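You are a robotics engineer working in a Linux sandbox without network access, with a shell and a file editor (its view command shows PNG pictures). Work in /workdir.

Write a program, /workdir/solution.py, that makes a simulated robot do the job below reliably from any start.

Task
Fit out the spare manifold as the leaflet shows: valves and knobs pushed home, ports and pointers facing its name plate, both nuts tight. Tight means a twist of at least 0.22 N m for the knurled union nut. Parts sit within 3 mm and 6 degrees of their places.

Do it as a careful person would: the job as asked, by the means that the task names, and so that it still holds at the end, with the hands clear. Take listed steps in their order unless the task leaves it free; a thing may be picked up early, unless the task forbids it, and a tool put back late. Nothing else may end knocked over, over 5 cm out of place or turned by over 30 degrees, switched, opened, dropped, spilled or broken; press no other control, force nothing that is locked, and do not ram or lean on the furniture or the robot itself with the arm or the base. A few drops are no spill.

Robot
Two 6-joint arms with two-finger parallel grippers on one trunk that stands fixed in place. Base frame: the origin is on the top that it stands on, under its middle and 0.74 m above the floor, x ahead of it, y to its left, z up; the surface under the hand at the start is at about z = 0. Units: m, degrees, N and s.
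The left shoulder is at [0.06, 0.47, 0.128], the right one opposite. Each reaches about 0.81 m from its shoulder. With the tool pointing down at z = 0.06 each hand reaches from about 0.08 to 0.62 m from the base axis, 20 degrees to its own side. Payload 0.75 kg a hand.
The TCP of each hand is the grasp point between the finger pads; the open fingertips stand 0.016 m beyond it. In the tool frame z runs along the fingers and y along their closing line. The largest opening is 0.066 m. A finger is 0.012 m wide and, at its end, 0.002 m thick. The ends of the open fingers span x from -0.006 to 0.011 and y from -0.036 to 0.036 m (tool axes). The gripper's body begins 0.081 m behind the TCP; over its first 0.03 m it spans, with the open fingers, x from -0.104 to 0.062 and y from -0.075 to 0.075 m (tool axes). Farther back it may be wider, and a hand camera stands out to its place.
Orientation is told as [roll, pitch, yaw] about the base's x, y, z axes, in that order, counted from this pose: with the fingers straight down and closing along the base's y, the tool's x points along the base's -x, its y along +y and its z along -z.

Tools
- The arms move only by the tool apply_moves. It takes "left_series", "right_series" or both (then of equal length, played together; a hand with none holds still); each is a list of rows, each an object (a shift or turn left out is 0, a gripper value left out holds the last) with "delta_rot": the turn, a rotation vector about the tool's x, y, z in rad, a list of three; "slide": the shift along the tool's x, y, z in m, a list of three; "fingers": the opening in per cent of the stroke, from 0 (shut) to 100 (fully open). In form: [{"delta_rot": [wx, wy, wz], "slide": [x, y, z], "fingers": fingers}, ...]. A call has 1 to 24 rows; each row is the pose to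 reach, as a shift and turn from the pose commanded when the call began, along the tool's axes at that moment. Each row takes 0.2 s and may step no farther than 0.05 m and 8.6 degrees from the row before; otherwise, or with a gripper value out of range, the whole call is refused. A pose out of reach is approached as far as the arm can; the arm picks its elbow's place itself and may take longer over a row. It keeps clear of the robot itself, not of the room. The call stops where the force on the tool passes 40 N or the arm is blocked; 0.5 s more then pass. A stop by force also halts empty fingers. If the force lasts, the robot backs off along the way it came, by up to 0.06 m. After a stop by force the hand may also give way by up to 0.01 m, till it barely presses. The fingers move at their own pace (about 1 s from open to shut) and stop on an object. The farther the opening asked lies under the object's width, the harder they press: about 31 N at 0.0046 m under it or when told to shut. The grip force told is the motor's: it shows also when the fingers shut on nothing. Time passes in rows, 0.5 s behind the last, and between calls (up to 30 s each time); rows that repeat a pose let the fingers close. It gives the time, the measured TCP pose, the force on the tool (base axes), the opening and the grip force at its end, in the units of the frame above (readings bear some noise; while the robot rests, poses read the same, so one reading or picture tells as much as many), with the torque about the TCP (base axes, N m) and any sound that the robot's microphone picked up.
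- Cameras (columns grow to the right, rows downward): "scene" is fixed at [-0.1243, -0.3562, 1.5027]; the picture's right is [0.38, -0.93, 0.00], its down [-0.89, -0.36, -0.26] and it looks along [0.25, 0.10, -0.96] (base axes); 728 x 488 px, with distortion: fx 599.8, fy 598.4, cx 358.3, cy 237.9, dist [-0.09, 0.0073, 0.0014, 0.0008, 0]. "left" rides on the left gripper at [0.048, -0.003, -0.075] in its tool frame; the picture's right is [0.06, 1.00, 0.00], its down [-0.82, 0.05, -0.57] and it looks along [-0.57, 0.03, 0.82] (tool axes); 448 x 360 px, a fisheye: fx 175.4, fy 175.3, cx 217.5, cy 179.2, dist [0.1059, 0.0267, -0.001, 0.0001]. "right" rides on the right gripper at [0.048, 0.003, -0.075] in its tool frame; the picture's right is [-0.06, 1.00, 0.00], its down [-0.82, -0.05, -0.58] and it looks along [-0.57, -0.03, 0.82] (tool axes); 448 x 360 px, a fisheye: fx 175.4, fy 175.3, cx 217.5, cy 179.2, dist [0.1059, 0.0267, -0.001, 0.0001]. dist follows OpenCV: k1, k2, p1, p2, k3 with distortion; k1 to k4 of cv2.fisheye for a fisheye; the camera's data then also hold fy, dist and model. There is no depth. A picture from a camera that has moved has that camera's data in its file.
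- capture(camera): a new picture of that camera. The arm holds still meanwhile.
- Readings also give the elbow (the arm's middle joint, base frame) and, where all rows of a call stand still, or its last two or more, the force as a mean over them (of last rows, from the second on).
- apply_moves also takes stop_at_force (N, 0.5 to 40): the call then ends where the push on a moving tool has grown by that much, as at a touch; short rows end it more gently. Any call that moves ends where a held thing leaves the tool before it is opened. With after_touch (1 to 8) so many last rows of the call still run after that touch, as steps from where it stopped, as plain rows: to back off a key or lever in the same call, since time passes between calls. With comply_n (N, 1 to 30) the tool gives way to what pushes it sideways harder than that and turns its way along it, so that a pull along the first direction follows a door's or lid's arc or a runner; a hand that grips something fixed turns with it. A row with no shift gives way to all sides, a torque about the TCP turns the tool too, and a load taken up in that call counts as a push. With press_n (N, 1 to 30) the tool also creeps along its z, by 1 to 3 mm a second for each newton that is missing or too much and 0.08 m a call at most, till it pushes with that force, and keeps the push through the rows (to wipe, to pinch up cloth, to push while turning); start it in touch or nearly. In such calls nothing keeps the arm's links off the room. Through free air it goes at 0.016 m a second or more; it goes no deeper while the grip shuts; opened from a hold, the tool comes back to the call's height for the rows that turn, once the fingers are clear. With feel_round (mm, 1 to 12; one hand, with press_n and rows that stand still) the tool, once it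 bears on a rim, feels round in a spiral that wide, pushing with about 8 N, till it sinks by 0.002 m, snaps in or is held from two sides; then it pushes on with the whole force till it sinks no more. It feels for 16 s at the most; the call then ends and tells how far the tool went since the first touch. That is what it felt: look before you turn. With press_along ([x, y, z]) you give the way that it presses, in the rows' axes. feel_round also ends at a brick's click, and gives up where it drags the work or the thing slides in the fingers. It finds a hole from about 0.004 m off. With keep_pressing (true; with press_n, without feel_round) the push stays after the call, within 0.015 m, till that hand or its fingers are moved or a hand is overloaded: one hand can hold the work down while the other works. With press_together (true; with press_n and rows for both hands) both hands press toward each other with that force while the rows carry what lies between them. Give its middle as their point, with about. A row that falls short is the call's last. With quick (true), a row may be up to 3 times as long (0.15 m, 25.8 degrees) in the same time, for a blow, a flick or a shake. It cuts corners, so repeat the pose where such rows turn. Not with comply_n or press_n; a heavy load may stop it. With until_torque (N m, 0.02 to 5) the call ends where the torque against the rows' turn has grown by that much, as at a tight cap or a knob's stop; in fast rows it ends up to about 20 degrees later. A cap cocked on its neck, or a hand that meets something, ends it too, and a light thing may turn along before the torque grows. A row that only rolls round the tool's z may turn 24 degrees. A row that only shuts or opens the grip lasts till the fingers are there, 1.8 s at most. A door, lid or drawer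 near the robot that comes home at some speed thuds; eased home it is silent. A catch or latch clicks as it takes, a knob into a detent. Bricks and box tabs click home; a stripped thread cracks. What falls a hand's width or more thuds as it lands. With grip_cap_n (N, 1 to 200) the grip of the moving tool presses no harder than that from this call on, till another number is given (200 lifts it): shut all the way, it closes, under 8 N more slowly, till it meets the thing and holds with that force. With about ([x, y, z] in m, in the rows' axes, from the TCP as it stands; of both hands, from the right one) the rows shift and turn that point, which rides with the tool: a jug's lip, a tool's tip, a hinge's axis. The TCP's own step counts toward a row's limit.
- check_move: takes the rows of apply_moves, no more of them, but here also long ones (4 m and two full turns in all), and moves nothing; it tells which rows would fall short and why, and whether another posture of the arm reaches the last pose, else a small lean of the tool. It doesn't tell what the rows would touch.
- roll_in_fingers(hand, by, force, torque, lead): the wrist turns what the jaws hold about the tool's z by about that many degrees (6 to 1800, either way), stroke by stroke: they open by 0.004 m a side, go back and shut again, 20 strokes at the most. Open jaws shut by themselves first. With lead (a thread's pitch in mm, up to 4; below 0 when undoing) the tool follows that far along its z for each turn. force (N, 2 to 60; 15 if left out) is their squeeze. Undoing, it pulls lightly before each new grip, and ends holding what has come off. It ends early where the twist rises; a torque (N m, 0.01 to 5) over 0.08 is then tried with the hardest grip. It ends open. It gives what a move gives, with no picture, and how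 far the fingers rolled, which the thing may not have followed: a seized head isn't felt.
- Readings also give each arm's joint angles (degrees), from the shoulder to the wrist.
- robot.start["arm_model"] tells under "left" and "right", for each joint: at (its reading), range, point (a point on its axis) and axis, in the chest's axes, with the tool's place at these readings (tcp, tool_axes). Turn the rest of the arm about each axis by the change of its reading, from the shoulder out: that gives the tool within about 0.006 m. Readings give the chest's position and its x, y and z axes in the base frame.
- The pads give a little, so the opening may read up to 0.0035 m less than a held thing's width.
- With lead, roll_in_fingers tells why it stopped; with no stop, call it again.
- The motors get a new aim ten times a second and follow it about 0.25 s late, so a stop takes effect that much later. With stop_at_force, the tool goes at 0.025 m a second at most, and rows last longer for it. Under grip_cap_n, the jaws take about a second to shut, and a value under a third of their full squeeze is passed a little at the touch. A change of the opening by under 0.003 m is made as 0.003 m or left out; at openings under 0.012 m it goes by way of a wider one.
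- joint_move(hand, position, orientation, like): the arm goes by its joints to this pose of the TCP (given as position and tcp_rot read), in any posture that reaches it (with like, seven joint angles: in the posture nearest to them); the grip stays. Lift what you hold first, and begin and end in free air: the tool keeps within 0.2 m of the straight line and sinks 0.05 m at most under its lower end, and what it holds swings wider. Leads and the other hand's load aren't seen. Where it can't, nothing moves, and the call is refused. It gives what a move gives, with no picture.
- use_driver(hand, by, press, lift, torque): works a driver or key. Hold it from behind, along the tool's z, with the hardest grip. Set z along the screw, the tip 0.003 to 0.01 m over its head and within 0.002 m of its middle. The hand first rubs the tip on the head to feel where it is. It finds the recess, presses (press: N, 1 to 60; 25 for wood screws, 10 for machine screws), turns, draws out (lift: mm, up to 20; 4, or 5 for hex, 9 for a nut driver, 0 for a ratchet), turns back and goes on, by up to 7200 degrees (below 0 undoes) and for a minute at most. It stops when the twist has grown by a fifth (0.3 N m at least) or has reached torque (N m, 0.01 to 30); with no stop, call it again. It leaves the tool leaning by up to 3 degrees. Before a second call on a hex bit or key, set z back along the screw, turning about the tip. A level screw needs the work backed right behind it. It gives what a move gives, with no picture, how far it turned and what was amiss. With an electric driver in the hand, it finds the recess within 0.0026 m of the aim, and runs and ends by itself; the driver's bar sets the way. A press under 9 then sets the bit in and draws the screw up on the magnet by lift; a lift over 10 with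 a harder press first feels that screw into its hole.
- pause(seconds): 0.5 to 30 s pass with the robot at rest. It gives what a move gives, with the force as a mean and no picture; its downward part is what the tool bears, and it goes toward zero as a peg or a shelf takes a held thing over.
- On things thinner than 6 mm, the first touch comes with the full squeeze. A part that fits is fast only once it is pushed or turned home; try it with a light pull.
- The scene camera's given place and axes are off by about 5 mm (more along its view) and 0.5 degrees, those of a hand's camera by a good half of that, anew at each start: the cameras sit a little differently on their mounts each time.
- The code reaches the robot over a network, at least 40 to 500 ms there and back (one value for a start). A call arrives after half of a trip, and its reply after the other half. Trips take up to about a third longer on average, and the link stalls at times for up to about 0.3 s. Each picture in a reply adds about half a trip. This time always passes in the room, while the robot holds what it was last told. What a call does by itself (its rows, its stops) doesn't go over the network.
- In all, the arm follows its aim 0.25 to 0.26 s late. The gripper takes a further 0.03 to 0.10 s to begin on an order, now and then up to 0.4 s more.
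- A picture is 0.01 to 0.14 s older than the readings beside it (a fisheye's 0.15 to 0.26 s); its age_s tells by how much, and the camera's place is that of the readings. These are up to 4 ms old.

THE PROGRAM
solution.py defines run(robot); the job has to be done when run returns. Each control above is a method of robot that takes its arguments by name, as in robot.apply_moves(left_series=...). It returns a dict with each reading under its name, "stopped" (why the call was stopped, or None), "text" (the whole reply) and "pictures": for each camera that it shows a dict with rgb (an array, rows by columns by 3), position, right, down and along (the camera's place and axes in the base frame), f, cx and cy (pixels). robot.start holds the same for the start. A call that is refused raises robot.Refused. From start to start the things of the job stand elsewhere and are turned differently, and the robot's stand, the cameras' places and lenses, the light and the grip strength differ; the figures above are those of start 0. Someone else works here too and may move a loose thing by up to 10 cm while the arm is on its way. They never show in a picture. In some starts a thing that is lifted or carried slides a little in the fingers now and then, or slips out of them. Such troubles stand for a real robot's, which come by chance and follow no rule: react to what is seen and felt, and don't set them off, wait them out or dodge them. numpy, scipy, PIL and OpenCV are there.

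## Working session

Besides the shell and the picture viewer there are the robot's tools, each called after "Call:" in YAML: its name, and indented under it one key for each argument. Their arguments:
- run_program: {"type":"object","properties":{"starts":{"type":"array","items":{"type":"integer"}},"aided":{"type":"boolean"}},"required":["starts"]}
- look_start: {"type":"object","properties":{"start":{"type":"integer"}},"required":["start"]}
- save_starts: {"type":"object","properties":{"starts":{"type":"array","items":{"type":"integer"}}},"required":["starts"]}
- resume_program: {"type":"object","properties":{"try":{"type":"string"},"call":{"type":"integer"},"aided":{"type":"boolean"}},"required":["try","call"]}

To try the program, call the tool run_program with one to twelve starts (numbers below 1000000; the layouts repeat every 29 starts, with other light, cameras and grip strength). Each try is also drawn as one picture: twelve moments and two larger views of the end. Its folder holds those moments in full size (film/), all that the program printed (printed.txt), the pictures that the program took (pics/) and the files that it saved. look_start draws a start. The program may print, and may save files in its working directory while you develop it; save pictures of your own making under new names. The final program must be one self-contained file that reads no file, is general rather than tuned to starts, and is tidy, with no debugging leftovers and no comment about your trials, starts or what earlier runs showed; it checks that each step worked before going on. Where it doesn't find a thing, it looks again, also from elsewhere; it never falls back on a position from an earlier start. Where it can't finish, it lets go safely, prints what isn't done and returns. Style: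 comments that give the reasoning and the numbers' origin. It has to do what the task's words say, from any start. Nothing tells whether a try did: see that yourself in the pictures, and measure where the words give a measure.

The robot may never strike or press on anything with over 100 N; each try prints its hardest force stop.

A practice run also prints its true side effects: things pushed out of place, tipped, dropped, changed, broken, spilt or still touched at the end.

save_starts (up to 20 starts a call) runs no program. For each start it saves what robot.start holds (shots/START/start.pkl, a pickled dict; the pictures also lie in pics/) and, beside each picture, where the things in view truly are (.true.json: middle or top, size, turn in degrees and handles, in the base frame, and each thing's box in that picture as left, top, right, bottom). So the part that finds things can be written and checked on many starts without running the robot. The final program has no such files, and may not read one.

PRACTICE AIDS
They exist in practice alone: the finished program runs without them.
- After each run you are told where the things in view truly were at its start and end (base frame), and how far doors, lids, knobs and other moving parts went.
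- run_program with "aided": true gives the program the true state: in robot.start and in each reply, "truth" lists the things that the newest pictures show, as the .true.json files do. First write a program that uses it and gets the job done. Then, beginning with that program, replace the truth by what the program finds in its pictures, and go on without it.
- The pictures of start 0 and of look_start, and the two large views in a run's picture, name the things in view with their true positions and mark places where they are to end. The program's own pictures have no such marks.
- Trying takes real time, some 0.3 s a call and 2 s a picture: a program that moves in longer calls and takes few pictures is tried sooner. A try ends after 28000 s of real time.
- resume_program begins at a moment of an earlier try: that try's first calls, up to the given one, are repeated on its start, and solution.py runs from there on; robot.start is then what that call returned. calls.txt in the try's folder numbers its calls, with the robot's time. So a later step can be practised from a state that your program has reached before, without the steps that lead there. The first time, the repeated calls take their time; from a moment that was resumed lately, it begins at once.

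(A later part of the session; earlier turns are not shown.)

```bash
cd /workdir; cat src/a_geom.py src/b_shape.py src/d_view.py
```

```text
import functools

import cv2
import numpy as np

cv2.setNumThreads(1)

MM = 1e-3
DEG = np.pi / 180
EX, EY, EZ = np.eye(3)


# ---------------------------------------------------------------------------------------------
# Geometry. A pose is a 4 x 4 matrix.
# ---------------------------------------------------------------------------------------------

def unit(v):
    return v / np.maximum(np.linalg.norm(v, axis=-1, keepdims=True), 1e-12)


def rot(vector):
    """The rotation matrix of a rotation vector."""
    return cv2.Rodrigues(np.asarray(vector, float))[0]


def rotvec(R):
    """The rotation vector of a rotation matrix."""
    sine = np.array([R[2, 1] - R[1, 2], R[0, 2] - R[2, 0], R[1, 0] - R[0, 1]]) / 2
    angle = np.arctan2(np.linalg.norm(sine), (np.trace(R) - 1) / 2)
    return unit(sine) * angle if angle < 3 else cv2.Rodrigues(np.array(R))[0].ravel()


def pose(R=np.eye(3), p=(0, 0, 0)):
    T = np.eye(4)
    T[:3, :3], T[:3, 3] = R, p
    return T


def shift(x=0.0, y=0.0, z=0.0):
    return pose(p=(x, y, z))


def turn(axis, angle):
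    return pose(rot(axis * angle))


def inv(T):
    return pose(T[:3, :3].T, -T[:3, :3].T @ T[:3, 3])


def apply(T, points):
    return np.asarray(points) @ T[:3, :3].T + T[:3, 3]


def nudged(T, step):
    """T after a shift step[:3] and a turn step[3:], both in its own axes."""
    return T @ pose(rot(step[3:]), step[:3])


def step_between(A, B):
    """The step for which nudged(A, step) is B."""
    D = inv(A) @ B
    return np.r_[D[:3, 3], rotvec(D[:3, :3])]


def swing(a, b):
    """The smallest rotation that takes direction a to direction b."""
    normal = np.cross(a, b)
    if np.linalg.norm(normal) < 1e-9:
        return np.eye(3) if a @ b > 0 else rot(unit(np.cross(a, EX if abs(a[0]) < 0.9 else EY)) * np.pi)
    return rot(unit(normal) * np.arctan2(np.linalg.norm(normal), a @ b))


def angle_between(a, b):
    return np.arctan2(np.linalg.norm(np.cross(a, b)), np.dot(a, b))


def wrap(angle):
    return (angle + np.pi) % (2 * np.pi) - np.pi


def heading(v):
    return np.arctan2(v[1], v[0])
# ---------------------------------------------------------------------------------------------
# Shapes: unions of cone frusta and boxes, which can tell their visible edges and what they hide.
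# ---------------------------------------------------------------------------------------------

STEEL, DARK, RED, BLUE, CREAM = range(5)   # paints


class Shape:
    """Built from sizes in mm; everything it returns is in m, in the shape's own axes."""

    def __init__(self, spacing=1.0):
        self.spacing = spacing
        self.cones = np.zeros((0, 17))     # rotation (9), origin (3), r0, z0, r1, z1, paint
        self.boxes = np.zeros((0, 7))      # middle (3), half sizes (3), paint
        self.marks = np.zeros((0, 13))     # fixed edge points: place, tangent, two face normals, paint

    def _mark(self, points, tangents, normal_a, normal_b, paint):
        columns = np.broadcast_arrays(points * MM, tangents, normal_a, normal_b)
        self.marks = np.vstack([self.marks, np.c_[np.hstack(columns), np.full(len(points), paint)]])
        return self

    def circle(self, r, z, at=(0, 0, 0), R=np.eye(3), normals=((0, 1), (0, 1)), paint=STEEL):
        """A round edge; normals are those of its two faces as (outward, upward)."""
        n = max(8, int(2 * np.pi * r / self.spacing))
        phi = np.arange(n) * 2 * np.pi / n
        out = np.c_[np.cos(phi), np.sin(phi), np.zeros(n)] @ R.T
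        faces = [a * out + b * R[:, 2] for a, b in normals]
        return self._mark(at + r * out + z * R[:, 2], np.cross(R[:, 2], out), *faces, paint)

    def line(self, a, b, normal_a=EZ, normal_b=EZ, paint=STEEL):
        a, b = np.array(a, float), np.array(b, float)
        n = max(2, int(np.linalg.norm(b - a) / self.spacing))
        return self._mark(a + (np.arange(n)[:, None] + 0.5) / n * (b - a), unit(b - a), normal_a, normal_b, paint)

    def lathe(self, profile, at=(0, 0, 0), R=np.eye(3), paint=STEEL):
        """A turned body about z from (radius, height) corners, listed from the bottom up."""
        corners = np.array([(0, profile[0][1]), *profile, (0, profile[-1][1])], float)
        normals = unit(np.diff(corners, axis=0)[:, ::-1] * [1, -1])
        for i, (r, z) in enumerate(corners[1:-1]):
            self.circle(r, z, at, R, normals[i:i + 2], paint)
        for a, b in zip(corners, corners[1:]):
            if b[1] > a[1]:
                self.cones = np.vstack([self.cones, np.r_[R.ravel(), np.r_[at, a, b] * MM, paint]])
        return self

    def box(self, low, high, paint=STEEL):
        middle, half = np.add(low, high) / 2, np.subtract(high, low) / 2
        self.boxes = np.vstack([self.boxes, np.r_[middle * MM, half * MM, paint]])
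        for along, u, v in ((EX, EY, EZ), (EY, EZ, EX), (EZ, EX, EY)):
            for su, sv in ((1, 1), (1, -1), (-1, 1), (-1, -1)):
                c = middle + (su * u + sv * v) * half
                self.line(c - along * half, c + along * half, su * u, sv * v, paint)
        return self

    def _outlines(self, eye):
        """Points on the lines along which the frusta turn away from the eye."""
        R, origin = self.cones[:, :9].reshape(-1, 3, 3), self.cones[:, 9:12]
        r0, z0, r1, z1, paint = self.cones[:, 12:].T
        e = np.einsum('mij,mi->mj', R, eye - origin)
        slope = (r1 - r0) / (z1 - z0)
        cosine = (r0 + slope * (e[:, 2] - z0)) / np.maximum(np.hypot(e[:, 0], e[:, 1]), 1e-9)
        counts = np.where(abs(cosine) < 0.98, np.round((z1 - z0) / (self.spacing * MM)), 0).astype(int)
        m = np.repeat(np.arange(len(counts)), counts)
        part = (np.arange(len(m)) - (np.cumsum(counts) - counts)[m] + 0.5) / counts[m]
        m, part, side = np.r_[m, m], np.r_[part, part], np.repeat([1, -1], len(m))
        phi = np.arctan2(e[m, 1], e[m, 0]) + side * np.arccos(cosine[m])
        out, up = np.cos(phi)[:, None] * R[m, :, 0] + np.sin(phi)[:, None] * R[m, :, 1], R[m, :, 2]
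        rise, k = (part * (z1 - z0)[m])[:, None], slope[m, None]
        points = origin[m] + (r0[m, None] + k * rise) * out + (z0[m, None] + rise) * up
        return points, unit(up + k * out), unit(out - k * up), paint[m]

    def edges(self, eye):
        """Edge points that face the eye: places, tangents, outward normals (0 at creases), paints."""
        P, a, b = self.marks[:, :3], self.marks[:, 6:9], self.marks[:, 9:12]
        sight = unit(eye - P)
        fa, fb = np.sum(a * sight, 1), np.sum(b * sight, 1)
        outline = fa * fb < 0
        # A blunt crease, or one on a dark thing, shows too little contrast to be of use.
        crisp = (np.sum(a * b, 1) < 0.65) & (self.marks[:, 12] != DARK)
        keep = (np.maximum(fa, fb) > 0) & (outline | crisp | np.all(a == b, 1))
        fixed = P[keep], self.marks[keep, 3:6], ((a + b) * outline[:, None])[keep], self.marks[keep, 12]
        return [np.concatenate(pair) for pair in zip(fixed, self._outlines(eye))]

    def hits(self, eye, directions, far, grow=0.0):
        """Which rays from the eye meet the shape, grown by that much, nearer than far."""
        far = np.broadcast_to(far, len(directions))[:, None]
        R, origin = self.cones[:, :9].reshape(-1, 3, 3), self.cones[:, 9:12]
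        r0, z0, r1, z1, _ = self.cones[:, 12:].T
        ex, ey, ez = np.einsum('mij,mi->jm', R, eye - origin)
        dx, dy, dz = (directions @ R[:, :, i].T for i in range(3))
        dz = np.where(abs(dz) < 1e-9, 1e-9, dz)
        ta, tb = (z0 - max(grow, 0) - ez) / dz, (z1 + max(grow, 0) - ez) / dz
        near, away = np.maximum(np.minimum(ta, tb), 0), np.minimum(np.maximum(ta, tb), far)
        slope = (r1 - r0) / (z1 - z0)
        radius, widening = r0 + grow + slope * (ez - z0), slope * dz
        # Inside the frustum, a t^2 + 2 b t + c is negative; its least is at an end or at -b / a.
        a, b = dx * dx + dy * dy - widening ** 2, dx * ex + dy * ey - radius * widening
        c = ex * ex + ey * ey - radius ** 2
        tries = (near, away, np.clip(-b / np.where(abs(a) < 1e-12, 1e-12, a), near, away))
        found = np.any((near < away) & (np.min([(a * t + 2 * b) * t for t in tries], 0) + c < 0), 1)
        safe = np.where(abs(directions) < 1e-9, 1e-9, directions)
        for box in self.boxes:
            mid, half = (box[:3] - eye) / safe, (box[3:6] + grow) / abs(safe)
            found |= np.maximum((mid - half).max(1), 0) < np.minimum((mid + half).min(1), far[:, 0])
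        return found

    def hides(self, eye, points, grow):
        distance = np.linalg.norm(points - eye, axis=1)
        return self.hits(eye, (points - eye) / distance[:, None], distance - 0.8 * MM, grow)

    def distance(self, points):
        """How far each point lies outside the shape (below 0: inside)."""
        R, origin = self.cones[:, :9].reshape(-1, 3, 3), self.cones[:, 9:12]
        r0, z0, r1, z1, _ = self.cones[:, 12:].T
        x, y, z = (points @ R[:, :, i].T - np.sum(origin * R[:, :, i], 1) for i in range(3))
        slope = (r1 - r0) / (z1 - z0)
        side = (np.hypot(x, y) - r0 - slope * (np.clip(z, z0, z1) - z0)) / np.hypot(1, slope)
        ends = np.maximum(z0 - z, z - z1)
        gaps = [np.hypot(np.maximum(side, 0), np.maximum(ends, 0)) + np.minimum(np.maximum(side, ends), 0)]
        for box in self.boxes:
            beyond = abs(points - box[:3]) - box[3:6]
            gaps.append(np.linalg.norm(np.maximum(beyond, 0), axis=1) + np.minimum(beyond.max(1), 0))
        return np.column_stack(gaps).min(1)

    def bounds(self):
        """The middle and the half sizes of a box round the shape."""
        low, high = self.marks[:, :3].min(0), self.marks[:, :3].max(0)
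        return (low + high) / 2, (high - low) / 2
# ---------------------------------------------------------------------------------------------
# Pictures, and fitting a shape's edges to them.
# ---------------------------------------------------------------------------------------------

class View:
    """One picture with its lens. pose is the camera's: x right, y down, z along the view."""

    def __init__(self, picture):
        self.rgb = picture['rgb']
        u, _, v = np.linalg.svd(np.array([picture['right'], picture['down'], picture['along']], float).T)
        self.pose = pose(u @ v, picture['position'])
        self.focal = np.array([picture['f'], picture['fy']])
        self.centre = np.array([picture['cx'], picture['cy']])
        self.dist = np.array(picture['dist'], float)
        self.fisheye = picture['model'] == 'fisheye'
        # The lens blurs light, not grey levels, so an edge is steepest at its true place only in the
        # squared picture; gain turns a slope of that back into grey levels.
        light = cv2.GaussianBlur(np.square(self.rgb, dtype=np.float32), (0, 0), 0.6)
        self.slopes = [cv2.Scharr(light, -1, i, 1 - i, scale=1 / 32) for i in (1, 0)]
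        self.gain = 0.5 / np.sqrt(light.mean(-1) + 100)
        self.clear = np.zeros(self.rgb.shape[:2], np.uint8)      # 1 where the room can be seen
        self.clear[3:-3, 3:-3] = 1
        if self.fisheye:                                         # black beyond 228 px from the middle
            rows, columns = np.indices(self.clear.shape)
            self.clear[np.hypot(columns - self.centre[0], rows - self.centre[1]) > 218] = 0

    def pixels(self, X):
        """Where points given in the camera's axes show."""
        x, y, z, k = X[..., 0], X[..., 1], X[..., 2], self.dist
        if self.fisheye:
            r = np.maximum(np.hypot(x, y), 1e-9)
            t = np.arctan2(r, z)
            s = t * t
            scale = t * (1 + s * (k[0] + s * (k[1] + s * (k[2] + s * k[3])))) / r
            a, b = x * scale, y * scale
        else:
            x, y = x / z, y / z
            s = x * x + y * y
            scale = 1 + s * (k[0] + s * (k[1] + s * k[4]))
            a = x * scale + 2 * k[2] * x * y + k[3] * (s + 2 * x * x)
            b = y * scale + 2 * k[3] * x * y + k[2] * (s + 2 * y * y)
        return np.stack([a, b], -1) * self.focal + self.centre

    def project(self, points):
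        return self.pixels(apply(inv(self.pose), points))

    def rays(self, uv):
        """The directions, in the room, in which these pixels look."""
        m = (np.asarray(uv, float) - self.centre) / self.focal
        if self.fisheye:
            r = np.maximum(np.linalg.norm(m, axis=-1, keepdims=True), 1e-9)
            t = np.linspace(0, 1.5, 300)
            t = np.interp(r, t * np.polyval([*self.dist[3::-1], 1], t * t), t)
            X = np.concatenate([m / r * np.sin(t), np.cos(t)], -1)
        else:
            X = np.concatenate([m, np.ones_like(m[..., :1])], -1)
            for _ in range(6):
                X[..., :2] += m - (self.pixels(X) - self.centre) / self.focal
        return unit(X) @ self.pose[:3, :3].T

    def on_level(self, uv, z):
        """Where the rays of these pixels cross the height z."""
        d = self.rays(uv)
        return self.pose[:3, 3] + d * ((z - self.pose[2, 3]) / np.minimum(d[..., 2:], -1e-3))

    def shows(self, uv):
        return sample(self.clear, uv, cv2.INTER_NEAREST) > 0


def sample(image, uv, how=cv2.INTER_LINEAR):
    """The image's values at an array of pixel places of any shape; 0 outside."""
    flat = np.asarray(uv, np.float32).reshape(-1, 2)
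    padded = np.zeros((len(flat) // 1024 + 1, 1024, 2), np.float32)
    padded.reshape(-1, 2)[:len(flat)] = flat
    values = cv2.remap(image, padded, None, how).reshape(-1, *image.shape[2:])
    return values[:len(flat)].reshape(np.shape(uv)[:-1] + image.shape[2:])


class Edges:
    """The edges of a shape at pose T that a view should show, and the image edges near each."""

    def __init__(self, view, shape, T, others=(), gap=2.0):
        self.view, self.to_camera = view, inv(view.pose) @ T
        eye = inv(self.to_camera)[:3, 3]
        P, tangents, outward, paint = shape.edges(eye)
        uv = view.pixels(apply(self.to_camera, P))
        keep = np.flatnonzero(view.shows(uv))
        keep = keep[~shape.hides(eye, P[keep], -0.25 * MM)]
        cells = np.floor(uv[keep] / gap) @ [1, 4096]
        keep = keep[np.unique(cells, return_index=True)[1]]
        for other, where in others:
            to_other = inv(where) @ T
            keep = keep[~other.hides(apply(to_other, eye), apply(to_other, P[keep]), 1.2 * MM)]
        self.points, self.paint, self.uv = P[keep], paint[keep], uv[keep]
        along = unit(self._motion(tangents[keep]))
        self.normals = along[:, ::-1] * [1, -1]
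        side = np.sum(self._motion(outward[keep]) * self.normals, 1)
        self.outline = np.any(outward[keep] != 0, 1)
        self.normals[side < 0] *= -1

    def _motion(self, directions):
        moved = apply(self.to_camera, self.points + 1e-5 * directions)
        return (self.view.pixels(moved) - self.uv) / 1e-5

    def jacobian(self):
        """Pixels that each edge point moves across its edge for a unit step of the shape."""
        J = np.stack([np.sum(self._motion(axis) * self.normals, 1) for axis in np.eye(3)], 1)
        return np.c_[J, np.cross(self.points, J)]

    def search(self, reach, count=4):
        """The strongest image edges within reach across each edge: offsets (px) and strengths (0 to 1)."""
        offsets = np.arange(-reach - 0.5, reach + 0.75, 0.5)
        uv = self.uv[:, None] + offsets[:, None] * self.normals[:, None]
        gx, gy = (sample(g, uv, cv2.INTER_CUBIC) for g in self.view.slopes)
        across = np.sum((gx * self.normals[:, :1, None] + gy * self.normals[:, 1:, None]) ** 2, -1) / 3
        aligned = across / (np.sum(gx * gx + gy * gy, -1) / 3 + 1e-6)
        g = np.sqrt(across)
        before, here, after = g[:, :-2], g[:, 1:-1], g[:, 2:]
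        # Grain makes slopes of 1 to 2 grey levels a pixel; from 10 on an edge counts nearly in full.
        contrast = (here * sample(self.view.gain, uv[:, 1:-1])) ** 2
        strength = contrast / (contrast + 5.0 ** 2) * aligned[:, 1:-1] ** 3
        strength *= (here >= before) & (here > after) & self.view.shows(uv[:, 1:-1])
        places = offsets[1:-1] + 0.25 * (before - after) / np.minimum(before - 2 * here + after, -1e-6)
        best = np.argsort(-strength, 1)[:, :count]
        strength = np.take_along_axis(strength, best, 1)
        return np.where(strength > 0, np.take_along_axis(places, best, 1), 0), strength


def soft_match(offsets, strength, expected, sigma):
    """For each edge point, the offset it most likely has, and how sure that is (0 to 1)."""
    likely = strength * np.exp(-0.5 * ((offsets - expected[:, None]) / sigma) ** 2)
    total = likely.sum(1)
    return (likely * offsets).sum(1) / (total + 1e-12), total / (total + 0.12)


EDGE_NOISE = 1.2   # px; some 0.3 px at each point, but neighbours err alike


def fit(views, shape, T, spread, reaches=(8, 4, 2), others=(), weigh=None, prior=None):
    """Move the shape from pose T till its edges lie on those of the pictures.

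    spread holds six standard deviations about prior (T if left out), in the shape's own axes;
    weigh(edges, offsets) may rate the image edges. Gives the pose, the share of its edge points
    that found an edge, and what the pictures tell about the pose (an information matrix).
    """
    prior, stiffness = T if prior is None else prior, np.diag(1 / np.square(spread))
    share, information = 0.0, np.zeros((6, 6))
    for reach in reaches:
        gathered = []
        for view in views:
            edges = Edges(view, shape, T, others, gap=2.0 if reach < 5 else 3.0)
            if len(edges.points) >= 8:
                offsets, strength = edges.search(reach)
                gathered.append((edges.jacobian(), offsets, strength * (weigh(edges, offsets) if weigh else 1)))
        if not gathered:
            return T, 0.0, np.zeros((6, 6))
        J, offsets, strength = (np.concatenate(arrays) for arrays in zip(*gathered))
        pull, step = stiffness @ step_between(T, prior), np.zeros(6)
        for sigma in np.geomspace(reach / 2, max(0.5, reach / 5), 8):
            found, sure = soft_match(offsets, strength, J @ step, sigma)
            weight = sure / max(EDGE_NOISE, sigma) ** 2
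            information = J.T @ (J * weight[:, None])
            step = np.linalg.solve(information + stiffness, J.T @ (weight * found) + pull)
        T, share = nudged(T, step), sure.mean()
    return T, share, information


def spread_of(mm, degrees):
    return np.r_[np.broadcast_to(mm, 3) * MM, np.broadcast_to(degrees, 3) * DEG]


def edge_maps(view, blur):
    """For eight directions, how near each pixel is to an edge across that direction."""
    gx, gy = view.slopes
    xx, xy, yy = (np.mean(a * b, -1) * view.gain ** 2 for a, b in ((gx, gx), (gx, gy), (gy, gy)))
    maps = []
    for phi in np.arange(8) * np.pi / 8:
        c, s = np.float32(np.cos(phi)), np.float32(np.sin(phi))
        across = c * c * xx + 2 * c * s * xy + s * s * yy
        strength = across / (across + 6.0 ** 2) * (across / (xx + yy + 1e-6)) ** 4 * view.clear
        maps.append(cv2.GaussianBlur(cv2.dilate(strength, np.ones((3, 3))), (0, 0), blur))
    return np.array(maps)


def sweep(view, shape, T, spread, others=(), count=3000):
    """Poses near T worth fitting, best first; spread is how far the camera may be off, in its axes."""
    edges = Edges(view, shape, T, others, gap=7.0)
    if len(edges.points) < 12:
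        return []
    maps = edge_maps(view, 2.0)
    bins = np.round(np.arctan2(edges.normals[:, 1], edges.normals[:, 0]) * 8 / np.pi).astype(int) % 8
    # Long parallel edges would outvote the few that fix the place along them.
    weight = (np.bincount(bins, minlength=8)[bins] + 10.0) ** -0.5
    X = apply(edges.to_camera, edges.points).astype(np.float32)
    random = np.random.default_rng(0)

    def rate(steps):
        steps = steps.astype(np.float32)[:, None]
        uv = np.round(view.pixels(X + steps[..., :3] + np.cross(steps[..., 3:], X))).astype(int)
        return maps[bins, uv[..., 1].clip(0, maps.shape[1] - 1), uv[..., 0].clip(0, maps.shape[2] - 1)] @ weight

    steps = random.normal(size=(count, 6)) * spread
    steps = steps[np.argsort(-rate(steps))[:8]]
    for scale in (0.3, 0.2, 0.1):
        tries = steps[:, None] + random.normal(size=(len(steps), 80, 6)) * spread * scale
        tries[:, 0] = steps
        scores = rate(tries.reshape(-1, 6)).reshape(len(steps), -1)
        steps = tries[np.arange(len(steps)), scores.argmax(1)]
    return [nudged(view.pose, step) @ edges.to_camera for step in steps[np.argsort(-scores.max(1))]]
```

```bash
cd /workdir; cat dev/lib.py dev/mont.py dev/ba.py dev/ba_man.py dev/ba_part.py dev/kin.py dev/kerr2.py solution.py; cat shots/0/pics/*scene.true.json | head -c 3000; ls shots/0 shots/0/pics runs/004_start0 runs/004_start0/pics
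```

```text
import sys,pickle,glob,json,time
sys.path.insert(0,'/workdir/dev')
for _f in sorted(glob.glob('/workdir/src/*.py')): exec(compile(open(_f).read(),_f,'exec'))
from mont import mont,crop
np.set_printoptions(precision=2,suppress=True,linewidth=200)
def load_caps(path):
    """(camera, picture, last readings) of each capture in a logged run"""
    L=pickle.load(open(path+'/log.pkl','rb')); out=[]; last=None
    for n,k,r,t in L:
        if 'right_width' in r: last=r
        if n=='capture': out.append((k['camera'],r['pictures'][k['camera']],last))
    return out
def overlay(view,items,s=3,box=None,gamma=0.7,flip=False):
    im=(255*(view.rgb[...,::-1]/255.)**gamma).astype(np.uint8); im=cv2.resize(im,None,fx=s,fy=s,interpolation=cv2.INTER_CUBIC)
    for uv,col in items:
        for u in uv: cv2.circle(im,(int(round(((u[0]+.5)*s-.5)*16)),int(round(((u[1]+.5)*s-.5)*16))),12,col,-1,cv2.LINE_AA,4)
    if box is not None: im=im[int(max(0,box[1])*s):int(box[3]*s),int(max(0,box[0])*s):int(box[2]*s)]
    return im[::-1,::-1].copy() if flip else im
import sys,cv2,numpy as np,glob
def mont(ims,cols,out='/tmp/a.png'):
    h=max(i.shape[0] for i in ims); w=max(i.shape[1] for i in ims)
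    rows=(len(ims)+cols-1)//cols
    M=np.zeros((rows*h,cols*w,3),np.uint8)
    for k,i in enumerate(ims): M[(k//cols)*h:(k//cols)*h+i.shape[0],(k%cols)*w:(k%cols)*w+i.shape[1]]=i
    cv2.imwrite(out,M)
def crop(f,box=(94,60,354,320),s=2,flip=True,gamma=1):
    im=cv2.imread(f) if isinstance(f,str) else f
    if flip: im=im[::-1,::-1]
    im=im[box[1]:box[3],box[0]:box[2]]
    if gamma!=1: im=(255*(im/255.)**gamma).astype(np.uint8)
    im=cv2.resize(im,None,fx=s,fy=s,interpolation=cv2.INTER_CUBIC)
    if isinstance(f,str): cv2.putText(im,f.split('/')[-1][:-4],(3,14),0,0.5,(0,0,255),1)
    return im
from lib import *
from scipy.spatial import cKDTree
def ba(items,build,par,sig,rounds=((4,1.5),(3,1),(2,.6),(2,.5),(2,.5)),verbose=True,weigh=None):
    """items: dicts view,T,spread,(arg),(group),(others). Joint fit of shape params and one pose step per group."""
    names=list(sig); par=dict(par); par0=dict(par)
    for it in items: it.setdefault('T0',it['T'])
    groups=sorted({it.get('group',id(it)) for it in items},key=str); gi={g:i for i,g in enumerate(groups)}
    for reach,sigma in rounds:
        cache={}
        def shp(arg,k):
            if (arg,k) not in cache: cache[arg,k]=build(par if k is None else {**par,k:par[k]+0.003},arg)
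            return cache[arg,k]
        D=[]
        for it in items:
            s=shp(it.get('arg'),None); E=Edges(it['view'],s,it['T'],it.get('others',()))
            if len(E.points)<10: it['share']=0; continue
            off,st=E.search(reach); J=E.jacobian(); eye=inv(E.to_camera)[:3,3]
            if weigh: st=st*weigh(E,off)
            Js=[]
            for k in names:
                P2=shp(it.get('arg'),k).edges(eye)[0]; d,i=cKDTree(P2).query(E.points); dp=(P2[i]-E.points)/0.003; dp[d>3e-5]=0
                Js.append(np.sum(J[:,:3]*dp,1))
            D.append((it,E,off,st,np.c_[np.array(Js).T.reshape(len(J),-1),J]))
        n=len(names); x=np.zeros(n+6*len(groups))
        for _ in range(8):
            H=np.zeros((len(x),len(x))); b=np.zeros(len(x)); done=set()
            for i,k in enumerate(names): H[i,i]+=1/sig[k]**2; b[i]+=(par0[k]-par[k])/sig[k]**2
            for it,E,off,st,J in D:
                g=gi[it.get('group',id(it))]; ix=np.r_[np.arange(n),n+6*g+np.arange(6)]
                f,w=soft_match(off,st,J@x[ix],sigma); it['share']=w.mean(); it['rms']=np.sqrt(np.sum(w*(f-J@x[ix])**2)/w.sum()); it['E']=E; it['w']=w
                H[np.ix_(ix,ix)]+=J.T@(J*w[:,None]); b[ix]+=J.T@(w*f)
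                if g not in done:
                    done.add(g); L=1/np.square(it['spread']); H[ix[n:],ix[n:]]+=L; b[ix[n:]]+=L*step_between(it['T'],it['T0'])
            x=np.linalg.solve(H+1e-9*np.eye(len(x)),b)
        for i,k in enumerate(names): par[k]+=x[i]
        for it in items: g=gi[it.get('group',id(it))]; it['T']=nudged(it['T'],x[n+6*g:n+6*g+6])
    C=np.sqrt(np.diag(np.linalg.inv(H+1e-9*np.eye(len(x)))))
    if verbose: print(' '.join(f'{k}={par[k]:.2f}({C[i]:.2f})' for i,k in enumerate(names)),'| share %.2f rms %.2f'%(np.mean([it['share'] for it in items]),np.mean([it.get('rms',0) for it in items])))
    return par
def show(it,**k):
    E=it['E']; return overlay(it['view'],[(E.uv[it['w']>.4],(0,255,0)),(E.uv[it['w']<=.4],(0,0,255))],**k)
CAM={'left':pose(rot(np.array([-28.14,-26.45,83.64])*DEG),(0.04774,-0.0029,-0.075)),'right':pose(rot(np.array([-26.88,-28.6,90.19])*DEG),(0.04774,0.003,-0.075))}
FE=np.array([[9.06,0.03,16.3],[-1.1,-0.1,16.1],[19.75,24.26,-38],[-27.42,7.33,-55]])
def finger_shape(w):
    s=Shape(1.0)
    for sg in (1,-1):
        A,B,C,H=(FE+[0,w*500,0])*[1,sg,1]
        for a,b,f0,f1 in ((A,B,.12,.88),(B,H,.03,.95),(A,C,.03,.9)): s.line(a+f0*(b-a),a+f1*(b-a),EX-EZ,EX-EZ)
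    return s
def mount(p,h,w):
    v=View(p); v.pose=CAM[h]
    T=fit([v],finger_shape(w),np.eye(4),spread_of(2.5,.2),(16,10,6,4,2,2))[0]
    return inv(T)@CAM[h]
OUT=np.array([(9.3,-0.3,16.6),(-1.3,-0.4,16.4),(-27.4,7,-55),(-25,6,-80),(-20,35,-80),(20,35,-80),(21,27,-62),(26,26,-58),(27,24,-46),(19.8,24.5,-38)])
def mask(v,M,w):
    v.clear[338:]=0
    for sg in (1,-1):
        P=(OUT+[0,w*500,0])*[1,sg,1]*MM; P=np.concatenate([np.linspace(a,b,8) for a,b in zip(P,np.roll(P,-1,0))])
        uv=np.round(v.pixels(apply(inv(M),P))).astype(np.int32); cv2.fillPoly(v.clear,[uv],0); cv2.polylines(v.clear,[uv],True,0,6)
from base import rpy2R
def hand_views(path,d0=None):
    out=[]; L=pickle.load(open(path+'/log.pkl','rb')); d=d0 or L[0][2]
    M={h:mount(d['pictures'][h],h,d[h+'_width']) for h in CAM}
    for c,p,r in load_caps(path):
        if c=='scene': continue
        v=View(p); v.tool=v.pose@inv(CAM[c]); v.pose=v.tool@M[c]; v.M=M[c]; v.h=c; v.r=r; mask(v,M[c],r[c+'_width']); out.append(v)
    return out
from ba import *
TUBE=rot(-EX*np.pi/2)
def build(p,arg):
    s=Shape(1.5)
    s.box((-p['px'],-p['py'],0),(p['px'],p['py'],p['pz']),DARK)
    s.lathe([(p['tr']-p['tc'],-p['tl']),(p['tr'],-p['tl']+p['td']),(p['tr'],p['tl']-p['td']),(p['tr']-p['tc'],p['tl'])],(p['tx'],0,p['tz']),TUBE)
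    for sg in (1,-1):
        s.box((-p['bx'],sg*p['by']-p['bw'],p['pz']),(p['bx'],sg*p['by']+p['bw'],p['bz']),DARK)
        at=(p['tx'],sg*p['P'],0)
        s.lathe([(p['nr'],50.),(p['nr'],p['nz']),(p['Pr'],p['nz']),(p['Pr'],p['Pz'])],at).circle(p['Pb'],p['Pz'],at)
        for sx in (1,-1): s.circle(p['sr'],p['sz'],(sx*p['sx'],sg*p['sy'],0))
        for k in (.5,1.5):
            at=(p['tx'],sg*k*p['S'],0)
            s.lathe([(p['cr'],50.),(p['cr'],p['cz']),(p['Sr'],p['cz']),(p['Sr'],p['Sz']-p['Sd']),(p['Sr']-p['Sc'],p['Sz'])],at).circle(p['Sb'],p['Sz'],at)
    c=[(p['l0'],p['ly']),(p['l0'],-p['ly']),(p['l1'],-p['ly']),(p['l1'],p['ly'])]
    for a,b in zip(c,c[1:]+c[:1]): s.line((*a,p['pz']+.4),(*b,p['pz']+.4))
    return s
if __name__=='__main__':
    par=dict(px=44.03,py=195.03,pz=4.1,tr=25.01,tc=3.,td=3.,tl=182.,tx=0.,tz=37.,bx=26.,by=130.,bw=9.,bz=25.,P=162.,nr=13.,nz=72.,Pr=16.,Pz=85.,Pc=1.,Pb=9.,sr=3.5,sz=5.5,sx=33.,sy=184.,S=62.,cr=11.,cz=66.,Sr=6.,Sz=86.,Sd=2.,Sc=1.,Sb=4.,l0=-41.,l1=-28.,ly=65.)
    import os
    if os.path.exists('dev/man.pkl'): par=pickle.load(open('dev/man.pkl','rb'))
    if par['pz']<3:
        for k in ('pz','tz','bz','nz','Pz','sz','cz','Sz'): par[k]+=4.5
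    par['S']=64.
    S=build(par,None); items=[]
    for path,y0,sel in (('runs/005_start0',-0.115,None),('runs/005_start1',-0.015,None),('runs/005_start3',-0.215,None),('runs/004_start0',-0.115,range(14,26))):
        V=hand_views(path); V=[V[i] for i in (sel or list(range(14))+list(range(19,33)))]
        for v in V:
            T=shift(0.285,y0,0); t=time.time()
            C=sweep(v,S,T,spread_of(8,3.5)); t1=time.time()
            F=[fit([v],S,c,spread_of(20,6),(6,3,2)) for c in C[:3]]
            b=max(F,key=lambda f:f[1]); items.append(dict(view=v,T=b[0],spread=spread_of(50,20),path=path,Tn=T))
        print(path,np.round([fit([it['view']],S,it['T'],spread_of(20,6),(2,))[1] for it in items[-len(V):]],2),t1-t,time.time()-t1)
    sig={k:2 for k in par}; sig['S']=0.002; sig['tx']=0.01
    for k in ('Pc','Sc','Sd','tc','td'): sig[k]=0.15
    par=ba(items,build,par,sig,rounds=((6,2),(4,1.5),(3,1),(2,.6),(2,.5)))
    pickle.dump(par,open('dev/man.pkl','wb'))
    pickle.dump([dict(path=it['path'],h=it['view'].h,tool=it['view'].tool,true=it['Tn']@inv(it['T'])@it['view'].tool,share=it['share'],r=it['view'].r) for it in items],open('dev/poses.pkl','wb'))
    mont([show(items[i],s=3,box=(100,0,350,230),flip=True) for i in (84+2,84+5,84+7,30)],2)
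from ba import *
import kin
X={'right':[-0.6,-0.5,0.6,2.,-0.7,-4.5,1.4,-1,0.4],'left':[0.4,0,0.1,-0.9,0.4,-1.1,2.4,2.5,1]}
V=hand_views('runs/004_start0')
for v in V:
    q=kin.ik(v.h,v.tool[:3,3],v.tool[:3,:3]); q=kin.qread(v.r,v.h) if q is None else q; x=np.array(X[v.h]); p,R=kin.fk(v.h,q+x[:6]*DEG); v.pose=pose(R,p+x[6:]*MM)@v.M
VR=[v for v in V if v.h=='right']; VL=[v for v in V if v.h=='left']
def ring(p,a):
    s=Shape(.7).lathe([(p['sr']-p['c'],-6),(p['sr'],-6+p['c']),(p['sr'],6-p['c']),(p['sr']-p['c'],6)]).circle(p['b'],6)
    a=np.linspace(-1,1,7)*1.35
    return s.lathe([(13-p['m']+p['m']*np.cos(t),p['mz']*np.sin(t)) for t in a],paint=RED)
def plug(p,a): return Shape(.7).lathe([(13.5,0),(13.5,p['f']),(p['r'],p['f']),(p['r'],p['h']-p['c']),(p['r']-p['c'],p['h'])],paint=RED)
def nip(p,a):
    pr=[(13.5,0),(13.5,p['f']),(p['r'],p['f'])]
    for k in range(3): z=p['z0']+k*p['dz']; pr+=[(p['r'] if k==0 else p['r2'],z),(p['R'],z)]
    return Shape(.7).lathe(pr+[(p['r3'],p['h'])])
def nut(p,a): return Shape(.7).lathe([(p['R'],0),(p['R'],p['h']-p['d']),(p['R']-p['c'],p['h'])],paint=BLUE).circle(p['b'],p['h'],paint=BLUE)
def valve(p,a):
    return Shape(1).lathe([(p['r'],0),(p['r'],78)],paint=DARK).lathe([(p['pr'],0),(p['pr'],p['L'])],(0,0,p['z0']),rot(EY*p['a']*DEG),paint=DARK)
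def knob(p,a):
    s=Shape(.7).lathe([(p['sr']-p['sc'],-p['sl']),(p['sr'],-p['sl']+p['sc']),(p['sr'],0),(p['R'],0),(p['R'],p['h1']),(p['R2'],p['h'])],paint=CREAM)
    return s.box((10,-p['t'],p['p0']),(p['px'],p['t'],p['p1']),RED)
def lying(c,head,roll,tilt,off):
    R=rot(EZ*head*DEG)@rot(EY*tilt*DEG)@rot(EZ*roll*DEG); return pose(R,np.array(c)-R@np.array(off)*MM)
def best(cands,S,vs):
    sc=[np.mean([fit([v],S,T,spread_of(4,8),(8,4,2))[1] for v in vs[:2]]) for T in cands]; return cands[int(np.argmax(sc))]
jobs=[('ring',ring,dict(sr=8.3,c=.7,b=6.,m=3.,mz=2.5),[(VL[10:15],[shift(.174,.233,.006)])]),
('plug',plug,dict(f=6.,r=7.,h=40.,c=1.),[(VL[5:10]+VL[0:2],[shift(.085,.103,0)])]),
('nip',nip,dict(f=6.,r=6.5,r2=6.2,R=7.2,z0=16.,dz=8.,r3=6.,h=40.),[(VL[15:20],[lying((.201,-.023,.01),a,0,101,(0,0,20)) for a in range(0,360,10)])]),
('nut',nut,dict(R=20.,h=25.,d=2.,c=2.,b=8.),[(VL[22:25],[shift(.44,-.037,0)])]),
('valve',valve,dict(r=15.,pr=14.,L=53.,z0=33.,a=60.),[(VR[6:14],[lying((.362,-.586,.015),a,r,90,(19,0,39)) for a in range(0,360,10) for r in (90,-90)])]),
('knob',knob,dict(sr=5.,sc=1.,sl=19.,R=14.5,h1=14.,R2=11.,h=20.,t=2.5,p0=2.,p1=17.,px=25.5),[(vs,[lying(c,a,r,90,(5.5,0,0)) for a in range(0,360,15) for r in (62,-62)]) for vs,c in ((VL[0:5]+[VL[9]],(.124,.162,.012)),(VL[25:30]+[VL[16]],(.172,-.099,.012)))])]
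ims=[]
for name,build,par,sets in jobs:
    par={k:v+0.0137 for k,v in par.items()}
    S=build(par,None); items=[]
    for vs,c in sets:
        T=best(c,S,vs)
        for v in vs: items.append(dict(view=v,T=fit([v],S,T,spread_of(4,4),(10,6,3))[0],T0=T,spread=spread_of(3,4)))
    sig={k:1.5 for k in par}
    for k in {'nut':['R'],'knob':['R']}.get(name,[]): sig[k]=.1
    for k in ('c','sc'):
        if k in sig: sig[k]=.3
    print(name); par=ba(items,build,par,sig,rounds=((4,1.5),(3,1),(3,1),(2,.6),(2,.5),(2,.5)))
    print('   ',np.array([it['T'][:3,3] for it in items]).T*1e3,np.array([it['T'][2,:3] for it in items]).mean(0))
    for it in items[:2]+items[-1:]:
        u=it['E'].uv.mean(0); r=45 if name=='valve' else 32; ims.append(cv2.resize(show(it,s=5,box=(u[0]-r,u[1]-r,u[0]+r,u[1]+r),flip=True),(300,300)))
mont(ims[:15]+[],5); mont(ims[15:],3,'/tmp/b.png'); mont([cv2.resize(i,(250,250),interpolation=cv2.INTER_AREA) for i in ims],6)
import numpy as np
from scipy.spatial.transform import Rotation as Rot
def Rx(a): c,s=np.cos(a),np.sin(a); return np.array([[1,0,0],[0,c,-s],[0,s,c]])
def Ry(a): c,s=np.cos(a),np.sin(a); return np.array([[c,0,s],[0,1,0],[-s,0,c]])
def Rz(a): c,s=np.cos(a),np.sin(a); return np.array([[c,-s,0],[s,c,0],[0,0,1]])
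SH={'left':np.array([0.06,0.47,0.1281]),'right':np.array([0.06,-0.47,0.1281])}
UA=(0.05955,0.3); FA=0.3; HA=0.1997
def qread(r,h):
    q=np.radians(np.array(r[h+'_joint angles'])[[0,1,3,4,5,6]]); s=1 if h=='right' else -1
    return q*[s,1,1,s,1,s]
def fk(h,q):
    R=Rz(q[0])@Ry(q[1]); p=SH[h]+R@[UA[0],0,UA[1]]
    R=R@Ry(q[2]-np.pi/2); p=p+R@[FA,0,0]
    R=R@Rx(q[3])@Ry(q[4])@Rx(q[5]); p=p+R@[HA,0,0]
    return p,R@Ry(np.pi/2)
def ik(h,p,R,ref=None):
    w=p-HA*R[:,2]-SH[h]; a=np.arctan2(w[1],w[0]); r=np.hypot(w[0],w[1]); L=np.hypot(*UA); d=np.hypot(r,w[2])
    c=(L*L+d*d-FA*FA)/(2*L*d)
    if abs(c)>1: return None
    el=np.arctan2(w[2],r)+np.arccos(c); b=np.arctan2(UA[1],UA[0])-el
    pit=-np.arctan2(w[2]-L*np.sin(el),r-L*np.cos(el))
    M=(Rz(a)@Ry(pit)).T@R@Ry(-np.pi/2)
    e=np.arccos(np.clip(M[0,0],-1,1)); dd=np.arctan2(M[1,0],-M[2,0]); f=np.arctan2(M[0,1],M[0,2])
    return np.array([a,b,pit-b+np.pi/2,dd,e,f])
def jac(h,q):
    p,R=fk(h,q); J=np.zeros((6,6))
    for i in range(6):
        d=np.zeros(6); d[i]=1e-6; p2,R2=fk(h,q+d); J[:3,i]=(p2-p)/1e-6; J[3:,i]=Rot.from_matrix(R2@R.T).as_rotvec()/1e-6
    return J
from lib import *
import kin
from scipy.optimize import least_squares
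D=pickle.load(open('dev/poses.pkl','rb'))
def grav(q):
    s=0.0596*np.cos(q[1])+0.3*np.sin(q[1]); pit=q[1]+q[2]-np.pi/2; f=0.3*np.cos(pit)
    p,R=kin.fk('left',q); z=R[:,2]; A=kin.Rz(q[0]); hz=(A.T@z)[0]
    ax=A@kin.Ry(pit)@kin.Rx(q[3])@EY; fx=A@kin.Ry(pit)@EX
    return np.array([0,(s*1.7+f*1.2+hz*0.08)/0.6,(f*1.2+hz*0.08)/0.36,np.cross(z,-EZ)@fx,np.cross(z,-EZ)@ax,0])
def model(h,q,x):
    p,R=kin.fk(h,q+x[:6]*DEG+x[9:15]*DEG*grav(q)); return shift(*x[6:9]*MM)@nudged(pose(R,p),x[15:21]*spread_of(1,1))
for name,free in (('joints+base',range(9)),('+grav',range(15)),('joints+base+tool',list(range(9))+list(range(15,21))),('all',range(21)),('tool+base',list(range(6,9))+list(range(15,21)))):
  print(name)
  for path in sorted({d['path'] for d in D})[1:]:
   for h in ('right','left'):
    X=[d for d in D if d['path'][-6:]==path[-6:] and d['h']==h]; free=list(free)
    Q=[kin.ik(h,d['tool'][:3,3],d['tool'][:3,:3]) for d in X]
    def res(y):
        x=np.zeros(21); x[free]=y
        return np.array([step_between(model(h,q,x),d['true'])/spread_of(1,1) for q,d in zip(Q,X)])
    r=least_squares(lambda y:np.r_[(res(y)/[.5,.5,.5,.15,.15,.15]).ravel(),y/3],np.zeros(len(free)))
    print('  ',path[-1],h[0],np.round(r.x,1),'res',res(r.x).std(0))
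import numpy as np, cv2, time, pickle
from scipy.spatial.transform import Rotation as Rot
R0=np.diag([-1.,1,-1])
def rpy2R(a): return Rot.from_euler('xyz',a,degrees=True).as_matrix()@R0
def R2rpy(R): return Rot.from_matrix(R@R0).as_euler('xyz',degrees=True)
def rv(R): return Rot.from_matrix(R).as_rotvec()
def Rv(v): return Rot.from_rotvec(v).as_matrix()
class Bot:
    def __init__(s,robot):
        s.r=robot; s.last=robot.start; s.log=[]
    def pose(s,h): return np.array(s.last[h+'_position']),rpy2R(s.last[h+'_tcp_rot'])
    def call(s,name,**kw):
        t0=time.time()
        r=getattr(s.r,name)(**kw)
        if 'left_position' in r: s.last=r
        s.log.append((name,kw,r,time.time()-t0))
        return r
    def go(s,h,p,R,fingers=None,step=0.03,ang=7.,**kw):
        p0,Rm=s.pose(h)
        d=Rm.T@(np.array(p)-p0); w=rv(Rm.T@R)
        n=int(max(1,np.ceil(np.linalg.norm(d)/step),np.ceil(np.degrees(np.linalg.norm(w))/ang)))
        if n>24:
            f=23/n
            s.go(h,p0+(np.array(p)-p0)*f,Rm@Rv(w*f),fingers,step,ang,**kw)
            return s.go(h,p,R,fingers,step,ang,**kw)
        rows=[dict(slide=list(d*(i+1)/n),delta_rot=list(w*(i+1)/n)) for i in range(n)]
        if fingers is not None:
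            for r in rows: r['fingers']=fingers
        return s.call('apply_moves',**{h+'_series':rows},**kw)
    def save(s,name='log.pkl'):
        pickle.dump([('start',{},s.r.start,0)]+s.log,open(name,'wb'))
import numpy as np
from scipy.spatial.transform import Rotation as Rot
def Rx(a): c,s=np.cos(a),np.sin(a); return np.array([[1,0,0],[0,c,-s],[0,s,c]])
def Ry(a): c,s=np.cos(a),np.sin(a); return np.array([[c,0,s],[0,1,0],[-s,0,c]])
def Rz(a): c,s=np.cos(a),np.sin(a); return np.array([[c,-s,0],[s,c,0],[0,0,1]])
SH={'left':np.array([0.06,0.47,0.1281]),'right':np.array([0.06,-0.47,0.1281])}
UA=(0.05955,0.3); FA=0.3; HA=0.1997
def qread(r,h):
    q=np.radians(np.array(r[h+'_joint angles'])[[0,1,3,4,5,6]]); s=1 if h=='right' else -1
    return q*[s,1,1,s,1,s]
def fk(h,q):
    R=Rz(q[0])@Ry(q[1]); p=SH[h]+R@[UA[0],0,UA[1]]
    R=R@Ry(q[2]-np.pi/2); p=p+R@[FA,0,0]
    R=R@Rx(q[3])@Ry(q[4])@Rx(q[5]); p=p+R@[HA,0,0]
    return p,R@Ry(np.pi/2)
def ik(h,p,R,ref=None):
    w=p-HA*R[:,2]-SH[h]; a=np.arctan2(w[1],w[0]); r=np.hypot(w[0],w[1]); L=np.hypot(*UA); d=np.hypot(r,w[2])
    c=(L*L+d*d-FA*FA)/(2*L*d)
    if abs(c)>1: return None
    el=np.arctan2(w[2],r)+np.arccos(c); b=np.arctan2(UA[1],UA[0])-el
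    pit=-np.arctan2(w[2]-L*np.sin(el),r-L*np.cos(el))
    M=(Rz(a)@Ry(pit)).T@R@Ry(-np.pi/2)
    e=np.arccos(np.clip(M[0,0],-1,1)); dd=np.arctan2(M[1,0],-M[2,0]); f=np.arctan2(M[0,1],M[0,2])
    return np.array([a,b,pit-b+np.pi/2,dd,e,f])
class B2(Bot):
    def __init__(s,r):
        Bot.__init__(s,r); s.cmd={h:s.pose(h) for h in SH}; s.cl=[]
    def qgo(s,h,q,hold=0,fingers=None):
        p0,Rm=s.cmd[h]; q0=ik(h,p0,Rm); p1,R1=fk(h,q)
        n=int(max(1,np.ceil(np.linalg.norm(p1-p0)/0.035),np.ceil(np.degrees(np.abs(q-q0).sum()/2+np.linalg.norm(rv(Rm.T@R1)))/14),np.ceil(np.degrees(np.linalg.norm(rv(Rm.T@R1)))/7)))
        if n>22:
            s.qgo(h,(q+q0)/2); return s.qgo(h,q,hold)
        rows=[]
        for i in list(range(n))+[n-1]*hold:
            p,R=fk(h,q0+(q-q0)*(i+1)/n); rows.append(dict(slide=list(Rm.T@(p-p0)),delta_rot=list(rv(Rm.T@R))))
            if fingers is not None: rows[-1]['fingers']=fingers
        r=s.call('apply_moves',**{h+'_series':rows}); s.cmd[h]=(p1,R1)
        if r['stopped']: print(r['stopped']); s.cmd[h]=s.pose(h)
        s.cl.append((len(s.log),h,q,r)); return r
def run(robot):
    b=B2(robot); rng=np.random.default_rng(1)
    park={'left':ik('left',np.array([0.3,0.45,0.3]),rpy2R([0,0,-30])),'right':ik('right',np.array([0.3,-0.5,0.3]),rpy2R([0,0,30]))}
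    for h in SH: b.qgo(h,park[h])
    b.call('capture',camera='scene')
    for h,sg in (('right',-1),('left',1)):
        q=ik(h,np.array([0.285,0.12*sg,0.2]),rpy2R([0,0,-sg*30]))
        b.qgo(h,q)
        if h=='right':
            for k in [0.1]*2+[-0.2]*14+[0.2]*14+[-1.5,0,1.5,0,-0.7,-0.7,-0.1,-0.1]:
                q=q+np.radians(k); b.qgo(h,q)
        k=0
        while k<14:
            yaw=rng.uniform(-70,70)-sg*45; R=rpy2R([0,0,yaw])@Rv([rng.uniform(-.3,.3),rng.uniform(-0.6,0.5),0])
            p=np.array([0.285,sg*rng.uniform(-0.06,0.25) if h=='right' else rng.uniform(-0.03,0.15),0.08])-R[:,2]*rng.uniform(0.08,0.14)
            q=ik(h,p,R)
            if q is None or abs(q[3])>1.3 or q[4]>2.1 or abs(q[5])>2.6 or q[2]<0.2 or p[2]<0.16: continue
            b.qgo(h,q,1); b.call('capture',camera=h); k+=1
        b.qgo(h,park[h])
        for f in (100,75,50,25,0):
            b.qgo(h,park[h],4,f); b.call('capture',camera=h)
    b.save(); pickle.dump(b.cl,open('cl.pkl','wb'))
{"time_s": 0.0, "things": [{"name": "centring ring", "centre": [0.174, 0.233, 0.006], "size": [0.026, 0.026, 0.012], "yaw": -80.0, "tilt": 0, "foot_top_z": [0.0, 0.012], "box": [189, 199, 200, 209]}, {"name": "hose nipple", "centre": [0.201, -0.023, 0.01], "size": [0.027, 0.027, 0.04], "yaw": -122.0, "tilt": 101, "foot_top_z": [-0.009, 0.03], "box": [282, 220, 293, 237]}, {"name": "centring ring", "centre": [0.275, 0.083, 0.007], "size": [0.026, 0.026, 0.012], "yaw": 16.0, "tilt": 8, "foot_top_z": [-0.001, 0.015], "box": [256, 186, 264, 194]}, {"name": "blanking plug", "centre": [0.085, 0.103, 0.02], "size": [0.027, 0.027, 0.04], "yaw": -26.0, "tilt": 0, "foot_top_z": [0.0, 0.04], "box": [218, 246, 230, 257]}, {"name": "manifold y valve", "centre": [0.069, -0.17, 0.015], "size": [0.03, 0.068, 0.078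], "yaw": 123.0, "tilt": 90, "foot_top_z": [-0.001, 0.03], "box": [304, 279, 334, 312]}, {"name": "cream stem knob", "centre": [0.124, 0.162, 0.012], "size": [0.029, 0.04, 0.039], "yaw": -118.0, "tilt": 90, "foot_top_z": [-0.01, 0.034], "box": [200, 222, 215, 240]}, {"name": "manifold y valve", "centre": [0.204, -0.577, 0.015], "size": [0.03, 0.068, 0.078], "yaw": -45.0, "tilt": 90, "foot_top_z": [-0.001, 0.03], "box": [473, 295, 504, 328]}, {"name": "cream stem knob", "centre": [0.389, 0.33, 0.012], "size": [0.029, 0.04, 0.039], "yaw": 123.0, "tilt": 90, "foot_top_z": [-0.01, 0.034], "box": [191, 113, 204, 123]}, {"name": "manifold y valve", "centre": [0.207, -0.201, 0.018], "size": [0.03, 0.068, 0.078], "yaw": 165.0, "tilt": 85, "foot_top_z": [0.0, 0.036], "box": [343, 236, 371, 272]}, {"name": "cream stem knob", "centre": [0.507, 0.038, 0.012], "size": [0.029, 0.04, 0.039], "yaw": 167.0, "tilt": 90, "foot_top_z": [-0.01, 0.034], "box": [303, 113, 320, 128]}, {"name": "manifold y valve", "centre": [0.362, -0.586, 0.015], "size": [0.03, 0.068, 0.078], "yaw": -92.0, "tilt": 90, "foot_top_z": [-0.001, 0.03], "box": [495, 234, 523, 269]}, {"name": "cream stem knob", "centre": [0.172, -0.099, 0.012], "size": [0.029, 0.04, 0.039], "yaw": 115.0, "tilt": 90, "foot_top_z": [-0.01, 0.034], "box": [302, 241, 316, 258]}, {"name": "knurled union nut", "centre": [0.338, -0.183, 0.016], "size": [0.04, 0.04, 0.025], "yaw": 8.0, "tilt": 11, "foot_top_z": [0.0, 0.033], "box": [356, 196, 371, 213]}, {"name": "knurled union nut", "centre": [0.44, -0.037, 0.013], "size": [0.04, 0.04, 0.025], "yaw": 34.0, "tilt": 0, "foot_top_z": [0.0, 0.025], "box": [320, 143, 335, 160]}, {"name": "fittings board", "centre": [0.335, 0.17, 0.015], "size": [0.124, 0.25, 0.029], "yaw": -90.0, "tilt": 0, "foot_top_z":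 [0.0, 0.029], "box": [201, 136, 278, 209]}, {"name": "valve board", "centre": [0.335, -0.435, 0.011], "size": [0.16, 0.22, 0.022], "yaw": -90.0, "tilt": 0, "foot_top_z": [0.0, 0.022], "box": [409, 194, 496, 289]}]}runs/004_start0:
calls.txt
film
film.png
log.pkl
pics
printed.txt
solution.py

runs/004_start0/pics:
000_left.json
000_left.png
000_right.json
000_right.png
000_scene.json
000_scene.png
008_right.json
008_right.png
014_right.json
014_right.png
019_right.json
019_right.png
025_right.json
025_right.png
031_right.json
031_right.png
037_right.json
037_right.png
043_right.json
043_right.png
046_right.json
046_right.png
050_right.json
050_right.png
053_right.json
053_right.png
057_right.json
057_right.png
060_right.json
060_right.png
064_right.json
064_right.png
067_right.json
067_right.png
073_right.json
073_right.png
077_right.json
077_right.png
080_right.json
080_right.png
084_right.json
084_right.png
087_right.json
087_right.png
090_right.json
090_right.png
094_right.json
094_right.png
097_right.json
097_right.png
101_right.json
101_right.png
104_right.json
104_right.png
108_right.json
108_right.png
111_right.json
111_right.png
118_left.json
118_left.png
121_left.json
121_left.png
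125_left.json
125_left.png
128_left.json
128_left.png
132_left.json
132_left.png
136_left.json
136_left.png
140_left.json
140_left.png
143_left.json
143_left.png
147_left.json
147_left.png
150_left.json
150_left.png
155_left.json
155_left.png
158_left.json
158_left.png
162_left.json
162_left.png
165_left.json
165_left.png
169_left.json
169_left.png
173_left.json
173_left.png
177_left.json
177_left.png
180_left.json
180_left.png
183_left.json
183_left.png
187_left.json
187_left.png
191_left.json
191_left.png
194_left.json
194_left.png
198_left.json
198_left.png
201_left.json
201_left.png
204_left.json
204_left.png
208_left.json
208_left.png
212_left.json
212_left.png
215_left.json
215_left.png
218_left.json
218_left.png
221_left.json
221_left.png

shots/0:
pics
start.pkl

shots/0/pics:
000_left.json
000_left.png
000_left.true.json
000_right.json
000_right.png
000_right.true.json
000_scene.json
000_scene.png
000_scene.true.json
```

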